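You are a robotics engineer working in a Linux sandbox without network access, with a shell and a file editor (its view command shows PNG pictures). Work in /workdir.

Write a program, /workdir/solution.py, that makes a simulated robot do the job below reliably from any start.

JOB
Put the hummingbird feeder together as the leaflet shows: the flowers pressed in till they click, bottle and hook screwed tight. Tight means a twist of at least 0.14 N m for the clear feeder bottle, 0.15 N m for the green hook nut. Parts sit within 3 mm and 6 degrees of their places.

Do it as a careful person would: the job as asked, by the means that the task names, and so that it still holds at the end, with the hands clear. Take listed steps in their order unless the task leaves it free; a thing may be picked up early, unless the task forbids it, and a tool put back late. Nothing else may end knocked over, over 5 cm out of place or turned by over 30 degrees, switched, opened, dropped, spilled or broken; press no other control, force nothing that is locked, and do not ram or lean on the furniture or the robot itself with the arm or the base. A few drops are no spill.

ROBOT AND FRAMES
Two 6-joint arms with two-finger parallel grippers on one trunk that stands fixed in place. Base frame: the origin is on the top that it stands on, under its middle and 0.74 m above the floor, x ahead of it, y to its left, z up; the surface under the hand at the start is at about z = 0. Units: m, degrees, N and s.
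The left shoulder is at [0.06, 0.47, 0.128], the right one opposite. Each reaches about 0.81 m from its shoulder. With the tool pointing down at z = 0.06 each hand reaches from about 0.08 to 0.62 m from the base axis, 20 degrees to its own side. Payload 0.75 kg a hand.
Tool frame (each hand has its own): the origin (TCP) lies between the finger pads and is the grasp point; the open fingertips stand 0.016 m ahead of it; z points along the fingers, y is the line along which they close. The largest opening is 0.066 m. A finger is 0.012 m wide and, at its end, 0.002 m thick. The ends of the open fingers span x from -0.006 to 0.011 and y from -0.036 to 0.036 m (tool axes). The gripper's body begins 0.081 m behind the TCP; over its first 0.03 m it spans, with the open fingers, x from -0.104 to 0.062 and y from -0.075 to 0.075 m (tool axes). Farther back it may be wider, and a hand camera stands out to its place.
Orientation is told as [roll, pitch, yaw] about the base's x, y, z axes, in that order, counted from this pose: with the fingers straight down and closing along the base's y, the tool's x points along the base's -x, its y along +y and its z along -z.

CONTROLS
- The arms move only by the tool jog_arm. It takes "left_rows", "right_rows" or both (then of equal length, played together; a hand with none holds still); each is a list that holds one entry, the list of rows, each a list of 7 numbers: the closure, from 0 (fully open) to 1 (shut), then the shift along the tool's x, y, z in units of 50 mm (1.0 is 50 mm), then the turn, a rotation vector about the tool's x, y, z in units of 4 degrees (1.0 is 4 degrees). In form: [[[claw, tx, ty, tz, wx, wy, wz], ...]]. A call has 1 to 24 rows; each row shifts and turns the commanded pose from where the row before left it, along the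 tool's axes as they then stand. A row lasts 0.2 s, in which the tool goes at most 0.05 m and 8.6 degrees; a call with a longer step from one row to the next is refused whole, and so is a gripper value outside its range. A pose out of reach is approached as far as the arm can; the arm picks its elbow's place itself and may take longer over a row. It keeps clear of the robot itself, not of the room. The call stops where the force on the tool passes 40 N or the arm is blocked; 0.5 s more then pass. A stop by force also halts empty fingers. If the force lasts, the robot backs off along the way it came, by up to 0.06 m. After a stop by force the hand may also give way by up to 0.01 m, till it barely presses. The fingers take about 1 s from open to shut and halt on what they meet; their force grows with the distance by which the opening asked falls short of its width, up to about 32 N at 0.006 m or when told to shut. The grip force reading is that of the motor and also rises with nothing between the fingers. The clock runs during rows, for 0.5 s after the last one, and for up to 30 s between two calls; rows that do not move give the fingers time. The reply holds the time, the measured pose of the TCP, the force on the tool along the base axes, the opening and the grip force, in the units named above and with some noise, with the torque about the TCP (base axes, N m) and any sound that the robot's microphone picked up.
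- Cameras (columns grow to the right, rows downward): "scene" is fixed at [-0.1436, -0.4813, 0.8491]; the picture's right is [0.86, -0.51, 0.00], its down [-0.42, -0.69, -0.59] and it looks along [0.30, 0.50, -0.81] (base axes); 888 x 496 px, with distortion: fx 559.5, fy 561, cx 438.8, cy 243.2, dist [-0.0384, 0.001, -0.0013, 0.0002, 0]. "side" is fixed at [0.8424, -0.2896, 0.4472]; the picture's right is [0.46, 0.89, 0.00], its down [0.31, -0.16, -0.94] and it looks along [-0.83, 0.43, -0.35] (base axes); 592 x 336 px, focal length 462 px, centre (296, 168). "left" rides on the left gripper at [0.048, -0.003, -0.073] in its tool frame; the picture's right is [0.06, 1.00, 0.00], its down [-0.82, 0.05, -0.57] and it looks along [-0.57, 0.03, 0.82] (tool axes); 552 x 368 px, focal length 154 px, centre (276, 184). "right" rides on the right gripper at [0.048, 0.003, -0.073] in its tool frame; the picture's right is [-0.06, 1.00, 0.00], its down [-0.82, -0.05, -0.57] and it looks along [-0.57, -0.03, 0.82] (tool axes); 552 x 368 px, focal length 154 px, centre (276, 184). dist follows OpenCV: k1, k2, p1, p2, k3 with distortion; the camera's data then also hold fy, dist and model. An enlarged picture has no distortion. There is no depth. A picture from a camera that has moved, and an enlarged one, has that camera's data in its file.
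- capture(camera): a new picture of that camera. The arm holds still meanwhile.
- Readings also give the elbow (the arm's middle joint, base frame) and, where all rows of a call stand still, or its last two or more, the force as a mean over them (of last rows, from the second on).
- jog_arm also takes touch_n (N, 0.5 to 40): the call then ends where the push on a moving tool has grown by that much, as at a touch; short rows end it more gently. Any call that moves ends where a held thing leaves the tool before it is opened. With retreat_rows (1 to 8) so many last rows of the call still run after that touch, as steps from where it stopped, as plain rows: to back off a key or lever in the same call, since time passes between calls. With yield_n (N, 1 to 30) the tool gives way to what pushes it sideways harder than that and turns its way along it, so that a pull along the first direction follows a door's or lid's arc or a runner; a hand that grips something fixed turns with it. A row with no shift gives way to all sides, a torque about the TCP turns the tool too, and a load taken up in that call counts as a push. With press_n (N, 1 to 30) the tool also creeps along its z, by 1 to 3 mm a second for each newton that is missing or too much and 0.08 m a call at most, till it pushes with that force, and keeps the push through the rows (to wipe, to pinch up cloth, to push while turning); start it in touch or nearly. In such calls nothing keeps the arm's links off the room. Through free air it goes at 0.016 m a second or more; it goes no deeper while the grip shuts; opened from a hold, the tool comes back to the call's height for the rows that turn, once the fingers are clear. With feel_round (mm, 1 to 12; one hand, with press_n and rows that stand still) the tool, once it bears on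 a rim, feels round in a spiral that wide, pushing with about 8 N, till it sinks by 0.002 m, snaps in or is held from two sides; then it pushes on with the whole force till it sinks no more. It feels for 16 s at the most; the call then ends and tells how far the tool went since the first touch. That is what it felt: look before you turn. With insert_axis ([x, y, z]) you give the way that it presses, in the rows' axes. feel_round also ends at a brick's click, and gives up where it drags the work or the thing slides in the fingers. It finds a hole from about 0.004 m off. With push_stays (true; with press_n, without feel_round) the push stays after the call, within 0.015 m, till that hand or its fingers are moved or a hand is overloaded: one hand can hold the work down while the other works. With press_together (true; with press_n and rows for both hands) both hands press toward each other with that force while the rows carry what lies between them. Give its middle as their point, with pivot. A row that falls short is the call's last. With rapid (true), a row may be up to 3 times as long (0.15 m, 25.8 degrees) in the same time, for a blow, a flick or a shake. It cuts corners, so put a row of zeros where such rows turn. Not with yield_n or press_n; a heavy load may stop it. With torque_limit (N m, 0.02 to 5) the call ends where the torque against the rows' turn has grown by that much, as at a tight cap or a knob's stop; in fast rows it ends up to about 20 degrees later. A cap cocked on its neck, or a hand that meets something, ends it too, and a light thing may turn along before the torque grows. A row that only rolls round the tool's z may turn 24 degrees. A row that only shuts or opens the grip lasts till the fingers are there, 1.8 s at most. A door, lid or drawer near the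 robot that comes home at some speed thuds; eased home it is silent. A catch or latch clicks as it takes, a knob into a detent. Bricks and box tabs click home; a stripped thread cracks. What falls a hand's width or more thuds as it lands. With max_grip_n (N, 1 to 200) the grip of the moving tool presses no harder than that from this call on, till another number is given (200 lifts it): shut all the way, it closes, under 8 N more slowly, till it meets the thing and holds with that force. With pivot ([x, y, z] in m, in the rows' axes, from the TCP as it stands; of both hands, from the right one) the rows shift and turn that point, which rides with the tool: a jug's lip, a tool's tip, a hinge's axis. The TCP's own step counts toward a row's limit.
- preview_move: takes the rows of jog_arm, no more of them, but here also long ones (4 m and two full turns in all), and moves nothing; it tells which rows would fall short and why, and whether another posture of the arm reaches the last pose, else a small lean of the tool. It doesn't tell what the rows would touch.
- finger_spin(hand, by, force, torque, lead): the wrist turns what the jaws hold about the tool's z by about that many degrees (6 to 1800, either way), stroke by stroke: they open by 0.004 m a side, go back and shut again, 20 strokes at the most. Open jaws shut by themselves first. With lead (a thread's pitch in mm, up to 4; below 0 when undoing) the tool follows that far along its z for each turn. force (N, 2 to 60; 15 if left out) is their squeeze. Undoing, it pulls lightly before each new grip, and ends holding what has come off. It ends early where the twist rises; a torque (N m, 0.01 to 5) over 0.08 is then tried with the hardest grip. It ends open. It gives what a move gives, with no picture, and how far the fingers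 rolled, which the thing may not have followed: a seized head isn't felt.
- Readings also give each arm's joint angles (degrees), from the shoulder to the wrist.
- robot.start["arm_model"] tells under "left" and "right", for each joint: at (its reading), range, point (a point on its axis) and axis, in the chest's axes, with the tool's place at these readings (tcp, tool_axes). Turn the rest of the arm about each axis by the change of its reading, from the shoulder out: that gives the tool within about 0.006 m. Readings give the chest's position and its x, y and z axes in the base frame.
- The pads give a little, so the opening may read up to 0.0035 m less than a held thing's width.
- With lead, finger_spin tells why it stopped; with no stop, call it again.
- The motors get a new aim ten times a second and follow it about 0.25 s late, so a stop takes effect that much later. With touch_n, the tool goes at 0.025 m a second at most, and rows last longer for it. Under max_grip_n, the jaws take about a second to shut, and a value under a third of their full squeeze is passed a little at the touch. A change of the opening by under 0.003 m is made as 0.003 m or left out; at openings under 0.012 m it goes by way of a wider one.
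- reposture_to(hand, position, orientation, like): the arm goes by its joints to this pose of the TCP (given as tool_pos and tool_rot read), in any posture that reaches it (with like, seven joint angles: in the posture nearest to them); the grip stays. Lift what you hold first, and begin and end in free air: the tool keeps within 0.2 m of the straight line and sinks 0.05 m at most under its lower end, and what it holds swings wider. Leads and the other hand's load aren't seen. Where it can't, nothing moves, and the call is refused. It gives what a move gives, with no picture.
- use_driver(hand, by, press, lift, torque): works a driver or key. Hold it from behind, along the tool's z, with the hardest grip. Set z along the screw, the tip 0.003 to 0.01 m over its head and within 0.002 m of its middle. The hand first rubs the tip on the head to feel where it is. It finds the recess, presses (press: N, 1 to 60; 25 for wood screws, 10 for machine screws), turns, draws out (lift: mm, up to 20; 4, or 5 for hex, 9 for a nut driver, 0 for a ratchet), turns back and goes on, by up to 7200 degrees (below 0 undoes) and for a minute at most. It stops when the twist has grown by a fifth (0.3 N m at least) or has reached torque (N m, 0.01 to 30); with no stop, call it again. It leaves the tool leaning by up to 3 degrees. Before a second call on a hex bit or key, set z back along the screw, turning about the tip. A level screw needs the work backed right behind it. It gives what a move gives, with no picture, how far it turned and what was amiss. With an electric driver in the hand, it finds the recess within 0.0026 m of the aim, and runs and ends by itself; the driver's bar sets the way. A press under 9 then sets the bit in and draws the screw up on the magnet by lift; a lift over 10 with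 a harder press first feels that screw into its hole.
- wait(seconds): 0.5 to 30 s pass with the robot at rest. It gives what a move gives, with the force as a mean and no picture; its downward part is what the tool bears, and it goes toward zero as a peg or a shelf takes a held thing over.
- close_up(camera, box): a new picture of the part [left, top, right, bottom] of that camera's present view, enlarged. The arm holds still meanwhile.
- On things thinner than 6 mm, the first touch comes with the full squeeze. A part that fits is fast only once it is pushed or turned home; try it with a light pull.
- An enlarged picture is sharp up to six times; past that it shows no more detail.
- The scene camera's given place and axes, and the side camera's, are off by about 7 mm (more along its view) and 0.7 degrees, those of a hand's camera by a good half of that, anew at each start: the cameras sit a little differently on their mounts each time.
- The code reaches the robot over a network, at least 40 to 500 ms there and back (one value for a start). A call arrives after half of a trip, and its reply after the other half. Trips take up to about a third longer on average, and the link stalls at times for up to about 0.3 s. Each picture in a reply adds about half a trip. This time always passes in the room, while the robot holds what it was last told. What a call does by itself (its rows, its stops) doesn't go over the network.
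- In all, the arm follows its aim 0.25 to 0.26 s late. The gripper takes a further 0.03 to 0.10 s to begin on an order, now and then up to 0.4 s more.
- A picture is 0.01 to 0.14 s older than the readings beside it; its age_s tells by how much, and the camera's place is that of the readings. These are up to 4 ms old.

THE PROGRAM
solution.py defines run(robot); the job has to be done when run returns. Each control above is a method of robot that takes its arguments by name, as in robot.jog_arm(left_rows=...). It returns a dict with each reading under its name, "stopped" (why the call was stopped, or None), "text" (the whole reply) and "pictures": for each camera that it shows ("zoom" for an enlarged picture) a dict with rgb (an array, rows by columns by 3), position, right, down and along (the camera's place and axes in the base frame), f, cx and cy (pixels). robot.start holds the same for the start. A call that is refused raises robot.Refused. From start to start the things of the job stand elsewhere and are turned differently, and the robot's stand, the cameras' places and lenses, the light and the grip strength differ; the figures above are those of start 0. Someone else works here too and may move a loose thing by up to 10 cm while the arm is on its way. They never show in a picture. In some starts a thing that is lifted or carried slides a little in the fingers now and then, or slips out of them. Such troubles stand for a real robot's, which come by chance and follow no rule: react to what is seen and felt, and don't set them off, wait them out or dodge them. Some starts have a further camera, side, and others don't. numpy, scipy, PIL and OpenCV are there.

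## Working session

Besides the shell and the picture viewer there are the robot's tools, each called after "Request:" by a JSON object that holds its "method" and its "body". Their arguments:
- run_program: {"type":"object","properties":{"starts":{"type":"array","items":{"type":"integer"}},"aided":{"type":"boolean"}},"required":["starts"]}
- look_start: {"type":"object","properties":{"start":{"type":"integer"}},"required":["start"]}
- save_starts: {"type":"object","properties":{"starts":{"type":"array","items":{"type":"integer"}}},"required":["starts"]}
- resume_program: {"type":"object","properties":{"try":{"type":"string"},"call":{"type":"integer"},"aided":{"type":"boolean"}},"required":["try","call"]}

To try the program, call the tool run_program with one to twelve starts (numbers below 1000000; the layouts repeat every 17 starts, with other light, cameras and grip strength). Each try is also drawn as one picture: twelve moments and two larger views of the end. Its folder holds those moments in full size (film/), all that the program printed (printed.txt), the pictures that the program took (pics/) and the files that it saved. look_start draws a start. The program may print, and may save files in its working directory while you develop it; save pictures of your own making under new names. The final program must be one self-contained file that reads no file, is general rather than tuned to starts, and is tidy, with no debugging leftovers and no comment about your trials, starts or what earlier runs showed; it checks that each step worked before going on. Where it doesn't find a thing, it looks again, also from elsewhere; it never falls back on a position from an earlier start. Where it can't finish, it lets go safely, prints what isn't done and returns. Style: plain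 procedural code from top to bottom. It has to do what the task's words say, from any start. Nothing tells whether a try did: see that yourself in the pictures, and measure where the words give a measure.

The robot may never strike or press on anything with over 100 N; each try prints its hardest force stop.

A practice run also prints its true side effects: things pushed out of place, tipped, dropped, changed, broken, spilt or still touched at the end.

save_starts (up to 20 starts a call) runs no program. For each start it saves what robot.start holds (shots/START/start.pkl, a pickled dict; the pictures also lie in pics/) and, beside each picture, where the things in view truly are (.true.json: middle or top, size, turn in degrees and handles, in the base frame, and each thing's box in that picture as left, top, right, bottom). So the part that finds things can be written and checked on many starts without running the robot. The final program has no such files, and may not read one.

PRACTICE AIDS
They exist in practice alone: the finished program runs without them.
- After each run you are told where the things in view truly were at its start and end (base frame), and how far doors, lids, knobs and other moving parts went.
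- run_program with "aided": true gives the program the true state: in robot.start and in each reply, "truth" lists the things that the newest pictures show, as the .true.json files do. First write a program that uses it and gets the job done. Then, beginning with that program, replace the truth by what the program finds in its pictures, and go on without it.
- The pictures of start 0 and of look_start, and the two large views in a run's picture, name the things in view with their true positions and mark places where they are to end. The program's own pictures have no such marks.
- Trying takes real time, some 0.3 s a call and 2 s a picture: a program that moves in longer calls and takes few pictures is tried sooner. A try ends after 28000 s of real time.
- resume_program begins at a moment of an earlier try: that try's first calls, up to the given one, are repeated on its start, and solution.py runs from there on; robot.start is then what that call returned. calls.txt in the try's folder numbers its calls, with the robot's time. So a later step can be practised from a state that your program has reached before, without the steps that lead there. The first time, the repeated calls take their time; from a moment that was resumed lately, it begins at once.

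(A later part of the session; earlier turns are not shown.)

View /workdir/pics/a.png

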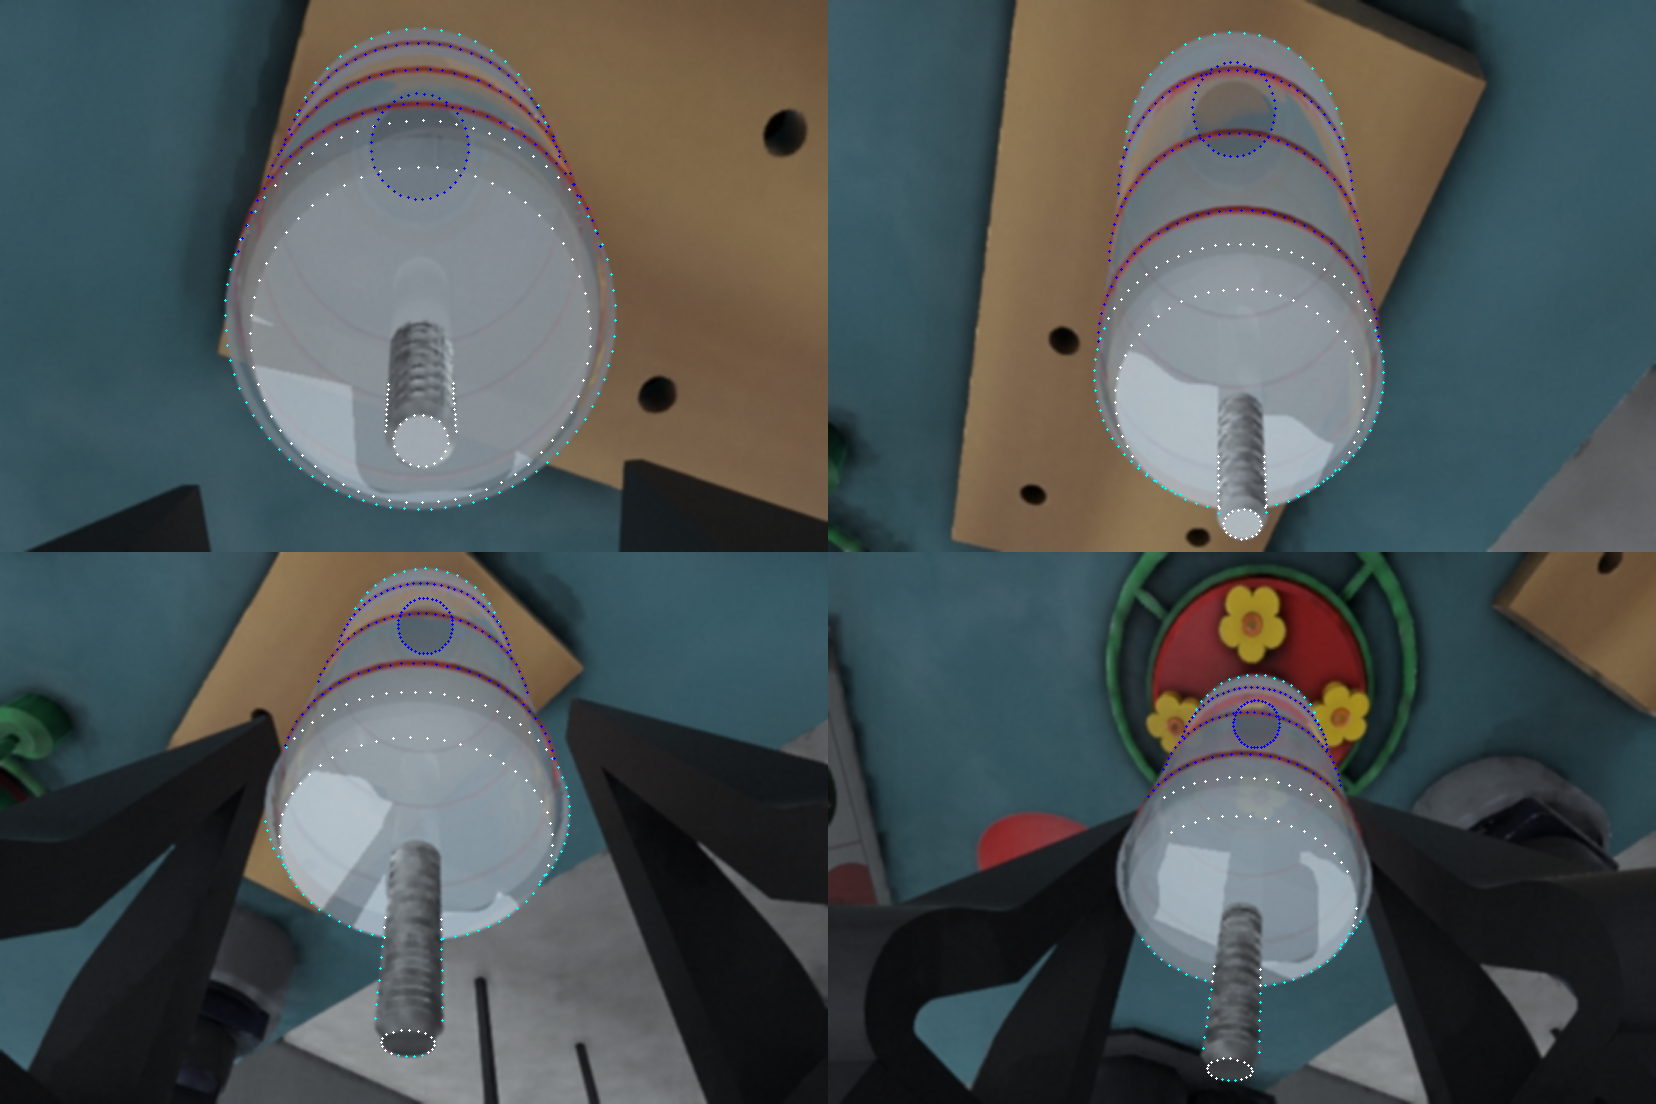

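```bash
cd /workdir; wc -l src/*.py tools/*; cat src/00_head.py src/10_models.py
```

```text
   87 src/00_head.py
  105 src/10_models.py
  253 src/20_vision.py
  204 src/30_motion.py
  102 src/40_eye.py
  124 src/50_plan.py
  202 src/60_find.py
   83 src/70_steps.py
   18 tools/an1.py
   20 tools/an2.py
    3 tools/build.sh
   59 tools/calib.py
   90 tools/debug.py
   23 tools/dev.py
   32 tools/dims.py
    6 tools/dump.py
    4 tools/ed.py
   43 tools/fingers.py
   33 tools/handeye.py
   32 tools/kin.py
    3 tools/lg.sh
   64 tools/models0.py
    3 tools/mounts.pkl
    3 tools/resume.sh
   15 tools/sheet.py
   12 tools/show.py
   37 tools/x1.py
 1660 total
import cv2
import numpy as np
from scipy.spatial.transform import Rotation

MM = 0.001
UP = np.array([0.0, 0.0, 1.0])
DOWNWARD = np.diag([-1.0, 1.0, -1.0])
HANDS = ("left", "right")


# ---------------------------------------------------------------- geometry

def turn(vector):
    """Rotation matrix of a rotation vector in radians."""
    return Rotation.from_rotvec(vector).as_matrix()


def turn_of(matrix):
    return Rotation.from_matrix(matrix).as_rotvec()


def spin(degrees):
    return turn(UP * np.radians(degrees))


def unit(v):
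    return v / np.maximum(np.linalg.norm(v, axis=-1, keepdims=True), 1e-12)


def size(v):
    return float(np.linalg.norm(v))


def swing(a, b):
    """Shortest rotation that takes direction a to direction b."""
    axis = np.cross(a, b)
    return turn(unit(axis) * np.arctan2(size(axis), float(np.dot(a, b))))


def angle_between(a, b):
    return float(np.degrees(np.arctan2(size(np.cross(a, b)), np.dot(a, b))))


def heading(v):
    return float(np.degrees(np.arctan2(v[1], v[0])))


def bearing(degrees):
    return spin(degrees)[:, 0]


def wrap(degrees, period=360.0):
    return (degrees + period / 2) % period - period / 2


def pose(position=(0.0, 0.0, 0.0), rotation=None):
    t = np.eye(4)
    t[:3, 3] = position
    if rotation is not None:
        t[:3, :3] = rotation
    return t


def inverse(t):
    return pose(-t[:3, :3].T @ t[:3, 3], t[:3, :3].T)


def place(t, points):
    return np.asarray(points, float) @ t[:3, :3].T + t[:3, 3]


def shifted(t, by):
    return pose(t[:3, 3] + by, t[:3, :3])


def difference(a, b):
    """The shift and turn that take pose a to pose b."""
    return np.r_[b[:3, 3] - a[:3, 3], turn_of(b[:3, :3] @ a[:3, :3].T)]


def yaw_of(t):
    return heading((swing(t[:3, 2], UP) @ t[:3, :3])[:, 0])


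def upright(t):
    return pose(t[:3, 3], spin(yaw_of(t)))


# ---------------------------------------------------------------- the parts' shapes, in millimetres
#
# An edge is a point, its tangent, the signed radius of the tube that it outlines, and its kind.
# A solid is an upright tube: x, y, foot, top, outer and inner radius.
# A mark is a circle on which a colour is expected (weight over 0) or not expected: colour, radius, height, weight.

STEP, RED_LINE, SEEN_THROUGH = 0, 1, 2


def rim(radius, z, count, x=0.0, y=0.0, tube=0.0, arc=(0.0, 360.0), kind=STEP):
    angles = np.radians(np.linspace(*arc, count, endpoint=False) + 1.0)
    return [[x + radius * np.cos(a), y + radius * np.sin(a), z, -np.sin(a), np.cos(a), 0.0, side, kind]
            for a in angles for side in {tube, -tube}]


def rod(a, b, radius, count):
    a, b = np.array(a, float), np.array(b, float)
    return [[*(a + (b - a) * (k + 0.5) / count), *unit(b - a), side, STEP]
            for k in range(count) for side in {radius, -radius}]


def shape_of(name, edges, solids, marks, **facts):
    return {"name": name, "edges": np.array(edges, float) * [MM, MM, MM, 1, 1, 1, MM, 1],
            "solids": np.array(solids, float) * MM, "marks": marks, "colour": marks[0][0], **facts}


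def dish_shape():
    edges = (rim(58, 0, 100) + rim(58, 6, 100) + rim(54, 23, 100) + rim(51, 26, 100) + rim(18, 40, 50)
             + rim(14.65, 40, 50) + rim(18, 26, 40) + rod((0, 0, 6), (0, 0, 23), 54, 6) + rod((0, 0, 26), (0, 0, 40), 18, 5))
    solids = [(0, 0, 0, 6, 58, -1), (0, 0, 0, 23, 54, -1), (0, 0, 0, 26, 51, -1), (0, 0, 0, 40, 18, 14.65)]
    for x, y, _ in SOCKETS / MM:
        edges += rim(7.5, 35, 24, x, y) + rim(4.7, 35, 20, x, y) + rim(7.5, 26, 20, x, y) + rod((x, y, 26), (x, y, 35), 7.5, 3)
        solids.append((x, y, 0, 35, 7.5, 4.7))
    marks = [("red", 26, 26, 0.4), ("red", 47, 22, 0.6), ("red", 74, 12, -0.7), ("pale", 74, 12, -0.5)]
    return shape_of("dish", edges, solids, marks, period=90, yaw_step=3, rest=0.0, level=(0.3, 0.7 * MM))


def ring_shape():
    edges = rim(58.6, 14, 100) + rim(55.7, 14, 100) + rim(58.6, 0, 100) + rim(55.7, 0, 100) + rim(79, 3.1, 100, tube=3.0)
    for k in range(4):
        edges += rod(bearing(90 * k) * 61 + UP * 3, bearing(90 * k) * 74 + UP * 3, 2.6, 9)
    solids = [(0, 0, 0, 14, 58.6, 55.7), (0, 0, 1.0, 5.2, 81.3, 76.7)]
    marks = [("green", 57, 10, 0.6), ("green", 79, 4, 0.6), ("green", 38, 0, -0.6), ("green", 95, 0, -0.6)]
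    return shape_of("ring", edges, solids, marks, period=90, yaw_step=1.8, rest=0.0, level=(0.4, 1.0 * MM))


def flower_shape():
    edges = rim(4.0, 18.4, 24) + rim(1.85, 18.4, 12) + rim(4.5, 17.2, 24)
    solids = [(0, 0, 8, 18.4, 4.0, 1.85), (0, 0, 8, 17.2, 8.5, -1)]
    for angle in range(0, 360, 72):
        x, y, _ = bearing(angle) * 8.25
        arc = (angle - 90, angle + 90)
        edges += rim(5.77, 16.5, 18, x, y, arc=arc) + rim(5.77, 8.5, 18, x, y, arc=arc) + rod((x, y, 8), (x, y, 15), 5.77, 4)
        solids.append((x, y, 8.5, 16.5, 5.77, -1))
    marks = [("yellow", 9, 14, 1.0), ("yellow", 23, 11, -0.8), ("pale", 23, 11, -0.4)]
    return shape_of("flower", edges, solids, marks, period=72, yaw_step=6, rest=0.010, level=(None, 2.0 * MM))


def bottle_shape():
    edges = (rim(26, 127.4, 80) + rim(22, 133.4, 60) + rim(26, 35, 50) + rim(3.2, 160, 20)
             + rod((0, 0, 35), (0, 0, 127.4), 26, 25) + rod((0, 0, 135), (0, 0, 159), 3.95, 10))
    for z in (55, 85, 115):
        edges += rim(26.2, z, 90, kind=RED_LINE)
    solids = [(0, 0, 35, 127.4, 26, -1), (0, 0, 20, 133.4, 22, -1), (0, 0, 0, 30, 14, -1), (0, 0, 0, 160, 3.95, -1)]
    marks = [("pale", 15, 60, 0.3), ("pale", 15, 95, 0.3), ("pale", 15, 128, 0.4), ("pale", 46, 100, -0.8)]
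    return shape_of("bottle", edges, solids, marks, period=0, rest=0.006, level=(0.8, 2.0 * MM))


def roof_shape():
    edges = (rim(61, 0, 150) + rim(26, 20, 40) + rim(11, 33.7, 40) + rim(11, 20, 40) + rim(4.3, 33.7, 24)
             + rod((0, 0, 20), (0, 0, 33.7), 11, 5))
    solids = [(0, 0, 0, 33.7, 11, 4.3)] + [(0, 0, -0.5, 2.5 * k + 0.01, 61 - 4.375 * k, 4.3) for k in range(9)]
    marks = [("red", 26, 20, 0.4), ("red", 52, 5, 0.6), ("red", 73, 2, -0.7), ("pale", 73, 2, -0.5)]
    return shape_of("roof", edges, solids, marks, period=0, rest=0.0, level=(0.5, 1.2 * MM))


def nut_shape():
    edges = rim(12.5, 0, 50) + rim(12.5, 15, 50) + rim(8, 19, 30) + rod((0, 0, 0), (0, 0, 15), 12.5, 8)
    solids = [(0, 0, 0, 15, 12.5, -1), (0, 0, 0, 19, 8, -1)]
    for a in np.radians(np.linspace(-10, 200, 24)):
        edges += [[10.8 * np.cos(a), 0, 38 + 10.8 * np.sin(a), -np.sin(a), 0, np.cos(a), side, STEP] for side in (2.3, -2.3)]
    for a in np.radians(np.linspace(-15, 250, 30)):
        solids.append((10.8 * np.cos(a), 0, 36.5 + 10.8 * np.sin(a), 39.5 + 10.8 * np.sin(a), 1.7, -1))
    marks = [("green", 4, 14, 0.4), ("green", 9, 9, 0.6), ("green", 30, 6, -1.0), ("pale", 30, 6, -0.6)]
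    return shape_of("nut", edges, solids, marks, period=180, yaw_step=7.5, rest=0.0, level=(None, 2.0 * MM))


def joined(base, part, seat):
    """The shape of a base with a part upright on it. The ring sits loosely: it hides edges, and leads the search."""
    edges, solids, facts = part["edges"].copy(), part["solids"].copy(), {}
    if part is RING:
        edges, solids = edges[:0], solids + np.array([0, 0, -5, 1, 1.7, -1.1]) * MM
        facts = {"guide": (RING, seat), "marks": [(c, r, z + seat[2, 3] / MM, w) for c, r, z, w in RING["marks"]]}
    if part is FLOWER:
        facts = {"period": 360}
    edges[:, :3], edges[:, 3:6] = place(seat, edges[:, :3]), edges[:, 3:6] @ seat[:3, :3].T
    solids[:, :3], solids[:, 3] = place(seat, solids[:, :3]), solids[:, 3] + seat[2, 3]
    return {**base, **facts, "edges": np.vstack([base["edges"], edges]), "solids": np.vstack([base["solids"], solids])}


SOCKETS = np.array([bearing(45 + 90 * k) * 39 + UP * 35 for k in range(4)]) * MM
DISH, RING, FLOWER, BOTTLE, ROOF, NUT = (dish_shape(), ring_shape(), flower_shape(), bottle_shape(), roof_shape(),
                                         nut_shape())
SHAPES = {shape["name"]: shape for shape in (DISH, RING, FLOWER, BOTTLE, ROOF, NUT)}
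```

```bash
cd /workdir; cat src/20_vision.py
```

```text
# ---------------------------------------------------------------- pictures

def camera_of(picture):
    axes = np.array([picture["right"], picture["down"], picture["along"]], float).T
    return pose(picture["position"], Rotation.from_matrix(axes).as_matrix())


def view_of(picture, camera, balance=1.0):
    """A picture with its camera's pose (x right, y down, z along)."""
    rgb = cv2.GaussianBlur(picture["rgb"].astype(np.float32), (0, 0), 0.8)
    return {"camera": camera, "rgb": np.float32(rgb * balance), "root": np.sqrt(rgb + 10), "colours": {},
            "focal": np.array([picture["f"], picture.get("fy", picture["f"])]),
            "centre": np.array([picture["cx"], picture["cy"]]) - 0.5, "hidden": np.zeros(rgb.shape[:2], np.float32),
            "k1": float(picture["dist"][0]) if picture.get("dist") is not None else 0.0}


def balance_of(picture):
    """Gains that take away the camera's colour cast, judged by the teal table top."""
    rgb = picture["rgb"].reshape(-1, 3).astype(float) + 1
    table = rgb[(rgb[:, 1:].min(1) > 1.15 * rgb[:, 0]) & (rgb[:, 2] > 0.8 * rgb[:, 1]) & (rgb[:, 1] > 40)]
    if len(table) < 0.03 * len(rgb):
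        return np.ones(3)
    gains = np.array([0.63, 1.0, 1.11]) / np.median(table / table[:, 1:2], axis=0)
    return np.clip(gains ** [0.6, 1.0, 1.0], 0.75, 1.3)


def project(view, points):
    """Pixels and depths of points."""
    p = place(inverse(view["camera"]), points)
    xy = p[..., :2] / np.maximum(p[..., 2:], 1e-3)
    xy = xy * (1 + view["k1"] * np.minimum((xy ** 2).sum(-1, keepdims=True), 2.0))
    return xy * view["focal"] + view["centre"], p[..., 2]


def ray(view, pixel):
    xy = (np.asarray(pixel, float) - view["centre"]) / view["focal"]
    xy = xy / (1 + view["k1"] * (xy ** 2).sum(-1, keepdims=True))
    return unit(np.concatenate([xy, np.ones(xy.shape[:-1] + (1,))], -1) @ view["camera"][:3, :3].T)


def at_height(view, pixel, z):
    eye, d = view["camera"][:3, 3], ray(view, pixel)
    return eye + d * ((z - eye[2]) / np.minimum(d[..., 2:], -1e-3))


def sample(image, pixels):
    flat = pixels.reshape(-1, 2).astype(np.float32)
    padded = np.concatenate([flat, np.zeros((-len(flat) % 512, 2), np.float32)]).reshape(-1, 512, 2)
    values = cv2.remap(image, padded, None, cv2.INTER_LINEAR, borderMode=cv2.BORDER_REPLICATE)
    return values.reshape((-1,) + image.shape[2:])[:len(flat)].reshape(pixels.shape[:-1] + image.shape[2:])


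def inside(view, pixels, margin=2):
    h, w = view["rgb"].shape[:2]
    return (pixels >= margin).all(-1) & (pixels[..., 0] < w - 1 - margin) & (pixels[..., 1] < h - 1 - margin)


def ramp(x, low, high):
    return np.clip((x - low) / (high - low), 0, 1)


def colour(view, name):
    """How much each pixel looks like that colour, from 0 to 1."""
    if name not in view["colours"]:
        r, g, b = np.moveaxis(view["rgb"], -1, 0)
        total = r + g + b + 20
        if name == "red":
            m = ramp((r - g) / total, 0.02, 0.14) * ramp((r - 2 * g + b) / np.maximum(r - g, 5), 0.35, 0.65)
        elif name == "green":
            m = ramp((g - b) / total, 0.0, 0.06) * ramp((g - r) / total, 0.03, 0.10)
        elif name == "yellow":
            m = ramp((g - b) / total, 0.135, 0.2) * ramp((r - g) / total, -0.07, -0.03)
        elif name == "orange":
            m = ramp((r - g) / total, 0.14, 0.20) * ramp((g - b) / total, 0.02, 0.07)
        elif name == "wood":
            m = ramp((r - b) / total, 0.08, 0.16) * ramp((g - b) / total, 0.03, 0.07)
        elif name == "table":
            m = ramp((b - r) / total, 0.04, 0.09) * ramp((g - r) / total, 0.03, 0.07) * ramp((g - b) / total, 0.06, 0.0)
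        elif name == "pale":
            low, high = np.minimum(np.minimum(r, g), b), np.maximum(np.maximum(r, g), b)
            m = ramp(low / (high + 5), 0.66, 0.80) * ramp(low, 55, 85)
        else:
            low, high = np.minimum(np.minimum(r, g), b), np.maximum(np.maximum(r, g), b)
            m = ramp(high, 75, 55) * ramp(high - low, 24, 14)
        view["colours"][name] = m.astype(np.float32)
    return view["colours"][name]


# ---------------------------------------------------------------- fitting a shape to a picture

def blocked(shape, eye, ends, shrink):
    """Which straight lines from the eye to the ends (in the shape's frame) pass through its solids."""
    x, y, z0, z1, outer, inner = shape["solids"].T
    d = ends - eye
    dz = np.where(np.abs(d[:, 2:]) < 1e-9, 1e-9, d[:, 2:])
    ta, tb = (z0 + shrink - eye[2]) / dz, (z1 - shrink - eye[2]) / dz
    t0, t1 = np.maximum(np.minimum(ta, tb), 0), np.minimum(np.maximum(ta, tb), 1)
    ox, oy, dx, dy = eye[0] - x, eye[1] - y, d[:, :1], d[:, 1:2]
    nearest = np.clip(-(ox * dx + oy * dy) / np.maximum(dx * dx + dy * dy, 1e-12), t0, np.maximum(t0, t1))
    least, first, last = [np.hypot(ox + dx * t, oy + dy * t) for t in (nearest, t0, t1)]
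    return ((t1 > t0) & (least < outer - shrink) & (np.maximum(first, last) > inner + shrink)).any(1)


def outline(shape, where, view, others=()):
    """The edges that this view shows, in the shape's frame, and on which side of each the background lies."""
    eye = place(inverse(where), view["camera"][:3, 3])
    middle, along, offset, kind = np.split(shape["edges"], [3, 6, 7], axis=1)
    across = unit(np.cross(along, middle - eye))
    points = middle + offset * across
    sight = unit(points - eye)
    seen = ~blocked(shape, eye, points - sight * 0.6 * MM, 0.3 * MM) | (kind[:, 0] == SEEN_THROUGH)
    seen &= np.linalg.norm(np.cross(along, sight), axis=1) > 0.25
    pixels, depth = project(view, place(where, points))
    seen &= inside(view, pixels, 3) & (depth > 0.01) & (sample(view["hidden"], pixels) < 0.5)
    for other, other_where in others:
        into = inverse(other_where) @ where
        seen &= ~blocked(other, place(into, eye), place(into, points - sight * 2 * MM), -0.7 * MM)
    points, along, across, sight, kind = [a[seen] for a in (points, along, across, sight, kind[:, 0])]
    solid = [blocked(shape, eye, points + sight * 0.3 + across * side * MM * (1 + 0.3 / size(eye)), 0.0) for side in (1, -1)]
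    return {"points": points, "along": along, "across": across, "kind": kind,
            "side": (solid[1].astype(float) - solid[0]) * (kind == STEP)}


def edge_lines(view, where, edges):
    """Each edge's pixel, its normal in the picture and the pixels to a metre along that normal."""
    pixels, ahead, beside = [project(view, place(where, edges["points"] + step * 1e-4))[0]
                             for step in (0.0, edges["along"], edges["across"])]
    normal = unit(ahead - pixels)[:, ::-1] * [-1, 1]
    scale = ((beside - pixels) * normal).sum(1) / 1e-4
    return pixels, normal * np.sign(scale)[:, None], np.abs(scale)


def nearest_edges(view, edges, pixels, normal, reach, tint=None):
    """How many pixels along its normal each edge seems to lie, and how clear it is there."""
    half = int(np.clip(np.ceil(reach.max()), 4, 40))
    steps = np.arange(-half - 1, half + 2)[None, :] * np.maximum(reach / half, 0.7)[:, None]
    line = pixels[:, None] + normal[:, None] * steps[..., None]
    beside = (normal[:, ::-1] * [-1, 1])[:, None] * 1.5
    profile = sum(sample(colour(view, tint) if tint else view["root"], line + beside * k) for k in (-1, 0, 1)) / 3
    if tint:
        strength = np.maximum((profile[:, :-2] - profile[:, 2:]) * edges["side"][:, None], 0) * 4
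    else:
        redness = profile[:, 1:-1, 0] - profile[:, 1:-1, 1]
        strength = np.where(edges["kind"][:, None] == RED_LINE, (redness - redness.min(1, keepdims=True)) * 0.7,
                            np.linalg.norm(profile[:, :-2] - profile[:, 2:], axis=-1) * 1.6)
    valid = inside(view, line[:, 2:-2]) & (sample(view["hidden"], line[:, 2:-2]) < 0.5)
    mid, before, after = strength[:, 1:-1], strength[:, :-2], strength[:, 2:]
    peak = (mid >= before) & (mid > after) & valid & (mid > 0.3)
    shift = 0.5 * (before - after) / np.minimum(before - 2 * mid + after, -1e-6)
    spots = steps[:, 2:-2] + np.clip(shift, -0.5, 0.5) * (steps[:, 1:2] - steps[:, :1])
    merit = peak * np.minimum(mid, 2.0) * np.exp(-2.0 * (spots / np.maximum(reach, 2.5)[:, None]) ** 2)
    best = (np.arange(len(pixels)), merit.argmax(1))
    return spots[best], np.minimum(mid[best], 1.0) * peak[best]


def nudge(where, step):
    return pose(where[:3, 3] + step[:3], turn(step[3:]) @ where[:3, :3])


def pull_onto_edges(view, where, edges, reach, prior, slack, tint=None):
    """Move a pose till the edges lie on the picture's. Returns it and the share of edges that match.

    slack tells how far the pose may be from the prior: metres along and degrees about the axes of the view's frame.
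    """
    stiff = 1 / np.r_[slack[:3], np.radians(slack[3:])] ** 2
    for _ in range(4):
        pixels, normal, scale = edge_lines(view, where, edges)
        gap, clear = nearest_edges(view, edges, pixels, normal, reach * scale, tint)
        slopes = np.stack([((project(view, place(nudge(where, e * 1e-5), edges["points"]))[0] - pixels) * normal).sum(1)
                           for e in np.eye(6)], 1) / 1e-5
        spread = np.maximum(0.35 * reach * scale, 0.7)
        step = np.zeros(6)
        for width in (2.5, 1.5, 1.0):
            weight = 0.1 * clear / (1 + ((gap - slopes @ step) / (spread * width)) ** 2) ** 2 / spread ** 2
            step = np.linalg.solve(slopes.T @ (slopes * weight[:, None]) + np.diag(stiff),
                                   slopes.T @ (gap * weight) + stiff * difference(where, prior))
        where = nudge(where, step)
    return where, float(np.mean((clear > 0.4) & (np.abs(gap - slopes @ step) < np.maximum(0.3 * MM * scale, 0.9))))


def fit(shape, where, view, reaches, slack, others=(), prior=None, by_colour=False):
    """Fit a shape to the picture, searching less and less far; by_colour uses only the outline of its colour."""
    prior, share = where if prior is None else prior, 0.0
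    for reach in reaches:
        edges = outline(shape, where, view, others)
        if by_colour:
            edges = {key: value[edges["side"] != 0] for key, value in edges.items()}
        if len(edges["points"]) < 20:
            return where, 0.0
        where, share = pull_onto_edges(view, where, edges, reach * MM, prior, slack, shape["colour"] if by_colour else None)
    return where, share


def edge_support(shape, where, view, others=()):
    """Mean clearness of the picture's edges right on the shape's edges."""
    edges = outline(shape, where, view, others)
    if len(edges["points"]) < 20:
        return 0.0
    pixels, normal, scale = edge_lines(view, where, edges)
    gap, clear = nearest_edges(view, edges, pixels, normal, 1.5 * MM * scale)
    return float(np.mean(clear * np.exp(-(gap / np.maximum(0.9 * MM * scale, 1.0)) ** 2)))


def best_turned(shape, where, view, others, span):
    """The pose turned about the part's axis to where its edges suit the picture best."""
    count = int(min(span, shape["period"] / 2) / shape["yaw_step"])
    turned = [where @ pose(rotation=spin(k * shape["yaw_step"])) for k in sorted(range(-count, count + 1), key=abs)]
    return max(turned, key=lambda t: edge_support(shape, t, view, others))


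def fit_near(shape, where, view, slack, others=()):
    """Fit a shape whose pose is known to a few millimetres and degrees."""
    rough = fit(shape, where, view, (5, 2.5), slack, others)[0]
    if shape["period"]:
        rough = best_turned(shape, rough, view, others, 3 * shape["yaw_step"])
    return fit(shape, rough, view, (2, 1.2, 1), slack, others, pose(where[:3, 3], swing(rough[:3, 2], where[:3, 2]) @ rough[:3, :3]))


def fit_afresh(shape, where, view, slack, others=()):
    """Fit a shape whose place is known to a centimetre and whose yaw is not known."""
    guide, seat = shape.get("guide", (shape, np.eye(4)))
    rough = fit(guide, where @ seat, view, (10, 5), slack, others, by_colour=True)[0] @ inverse(seat)
    if shape is FLOWER or shape is NUT:
        turned = [fit(shape, rough @ pose(rotation=spin(a)), view, (3,), slack, others, by_colour=True)[0]
                  for a in np.arange(0, shape["period"], 2 * shape["yaw_step"])]
        rough = max(turned, key=lambda t: edge_support(shape, t, view, others))
    elif shape["period"]:
        rough = best_turned(shape, fit(shape, rough, view, (3, 1.5), slack, others)[0], view, others, 180)
    return fit(shape, rough, view, (3, 1.5, 1), slack, others, pose(where[:3, 3], swing(rough[:3, 2], where[:3, 2]) @ rough[:3, :3]))


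def likely_places(shape, view, middle, reach, z, count=3):
    """The places on the level z round a middle where the picture's colours best suit the shape, with their scores."""
    pitch = 3 * MM if reach < 0.2 else 4 * MM
    steps = np.arange(-reach, reach + pitch / 2, pitch)
    grid = np.stack(np.broadcast_arrays(middle[0] + steps[:, None], middle[1] + steps[None, :], z), -1)
    score = np.zeros(grid.shape[:2], np.float32)
    for tint, radius, height, weight in shape["marks"]:
        pixels, depth = project(view, grid + UP * height * MM)
        shown = inside(view, pixels) & (depth > 0.02) & (sample(view["hidden"], pixels) < 0.5)
        circle = np.zeros((2 * int(radius * MM / pitch) + 5,) * 2, np.float32)
        distance = np.hypot(*(np.indices(circle.shape) - len(circle) // 2)) * pitch
        circle[:] = np.maximum(1 - np.abs(distance - radius * MM) / pitch, 0)
        found, counted = [cv2.filter2D(np.float32(a), -1, circle / circle.sum(), borderType=cv2.BORDER_CONSTANT)
                          for a in (sample(colour(view, tint), pixels) * shown, shown)]
        score += weight * found / np.maximum(counted, 0.6)
    places = []
    for _ in range(count):
        at = np.unravel_index(score.argmax(), score.shape)
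        places.append((float(score[at]), grid[at]))
        score[np.linalg.norm(grid - grid[at], axis=-1) < max(0.035, shape["solids"][:, 4].max())] = -1
    return places
```

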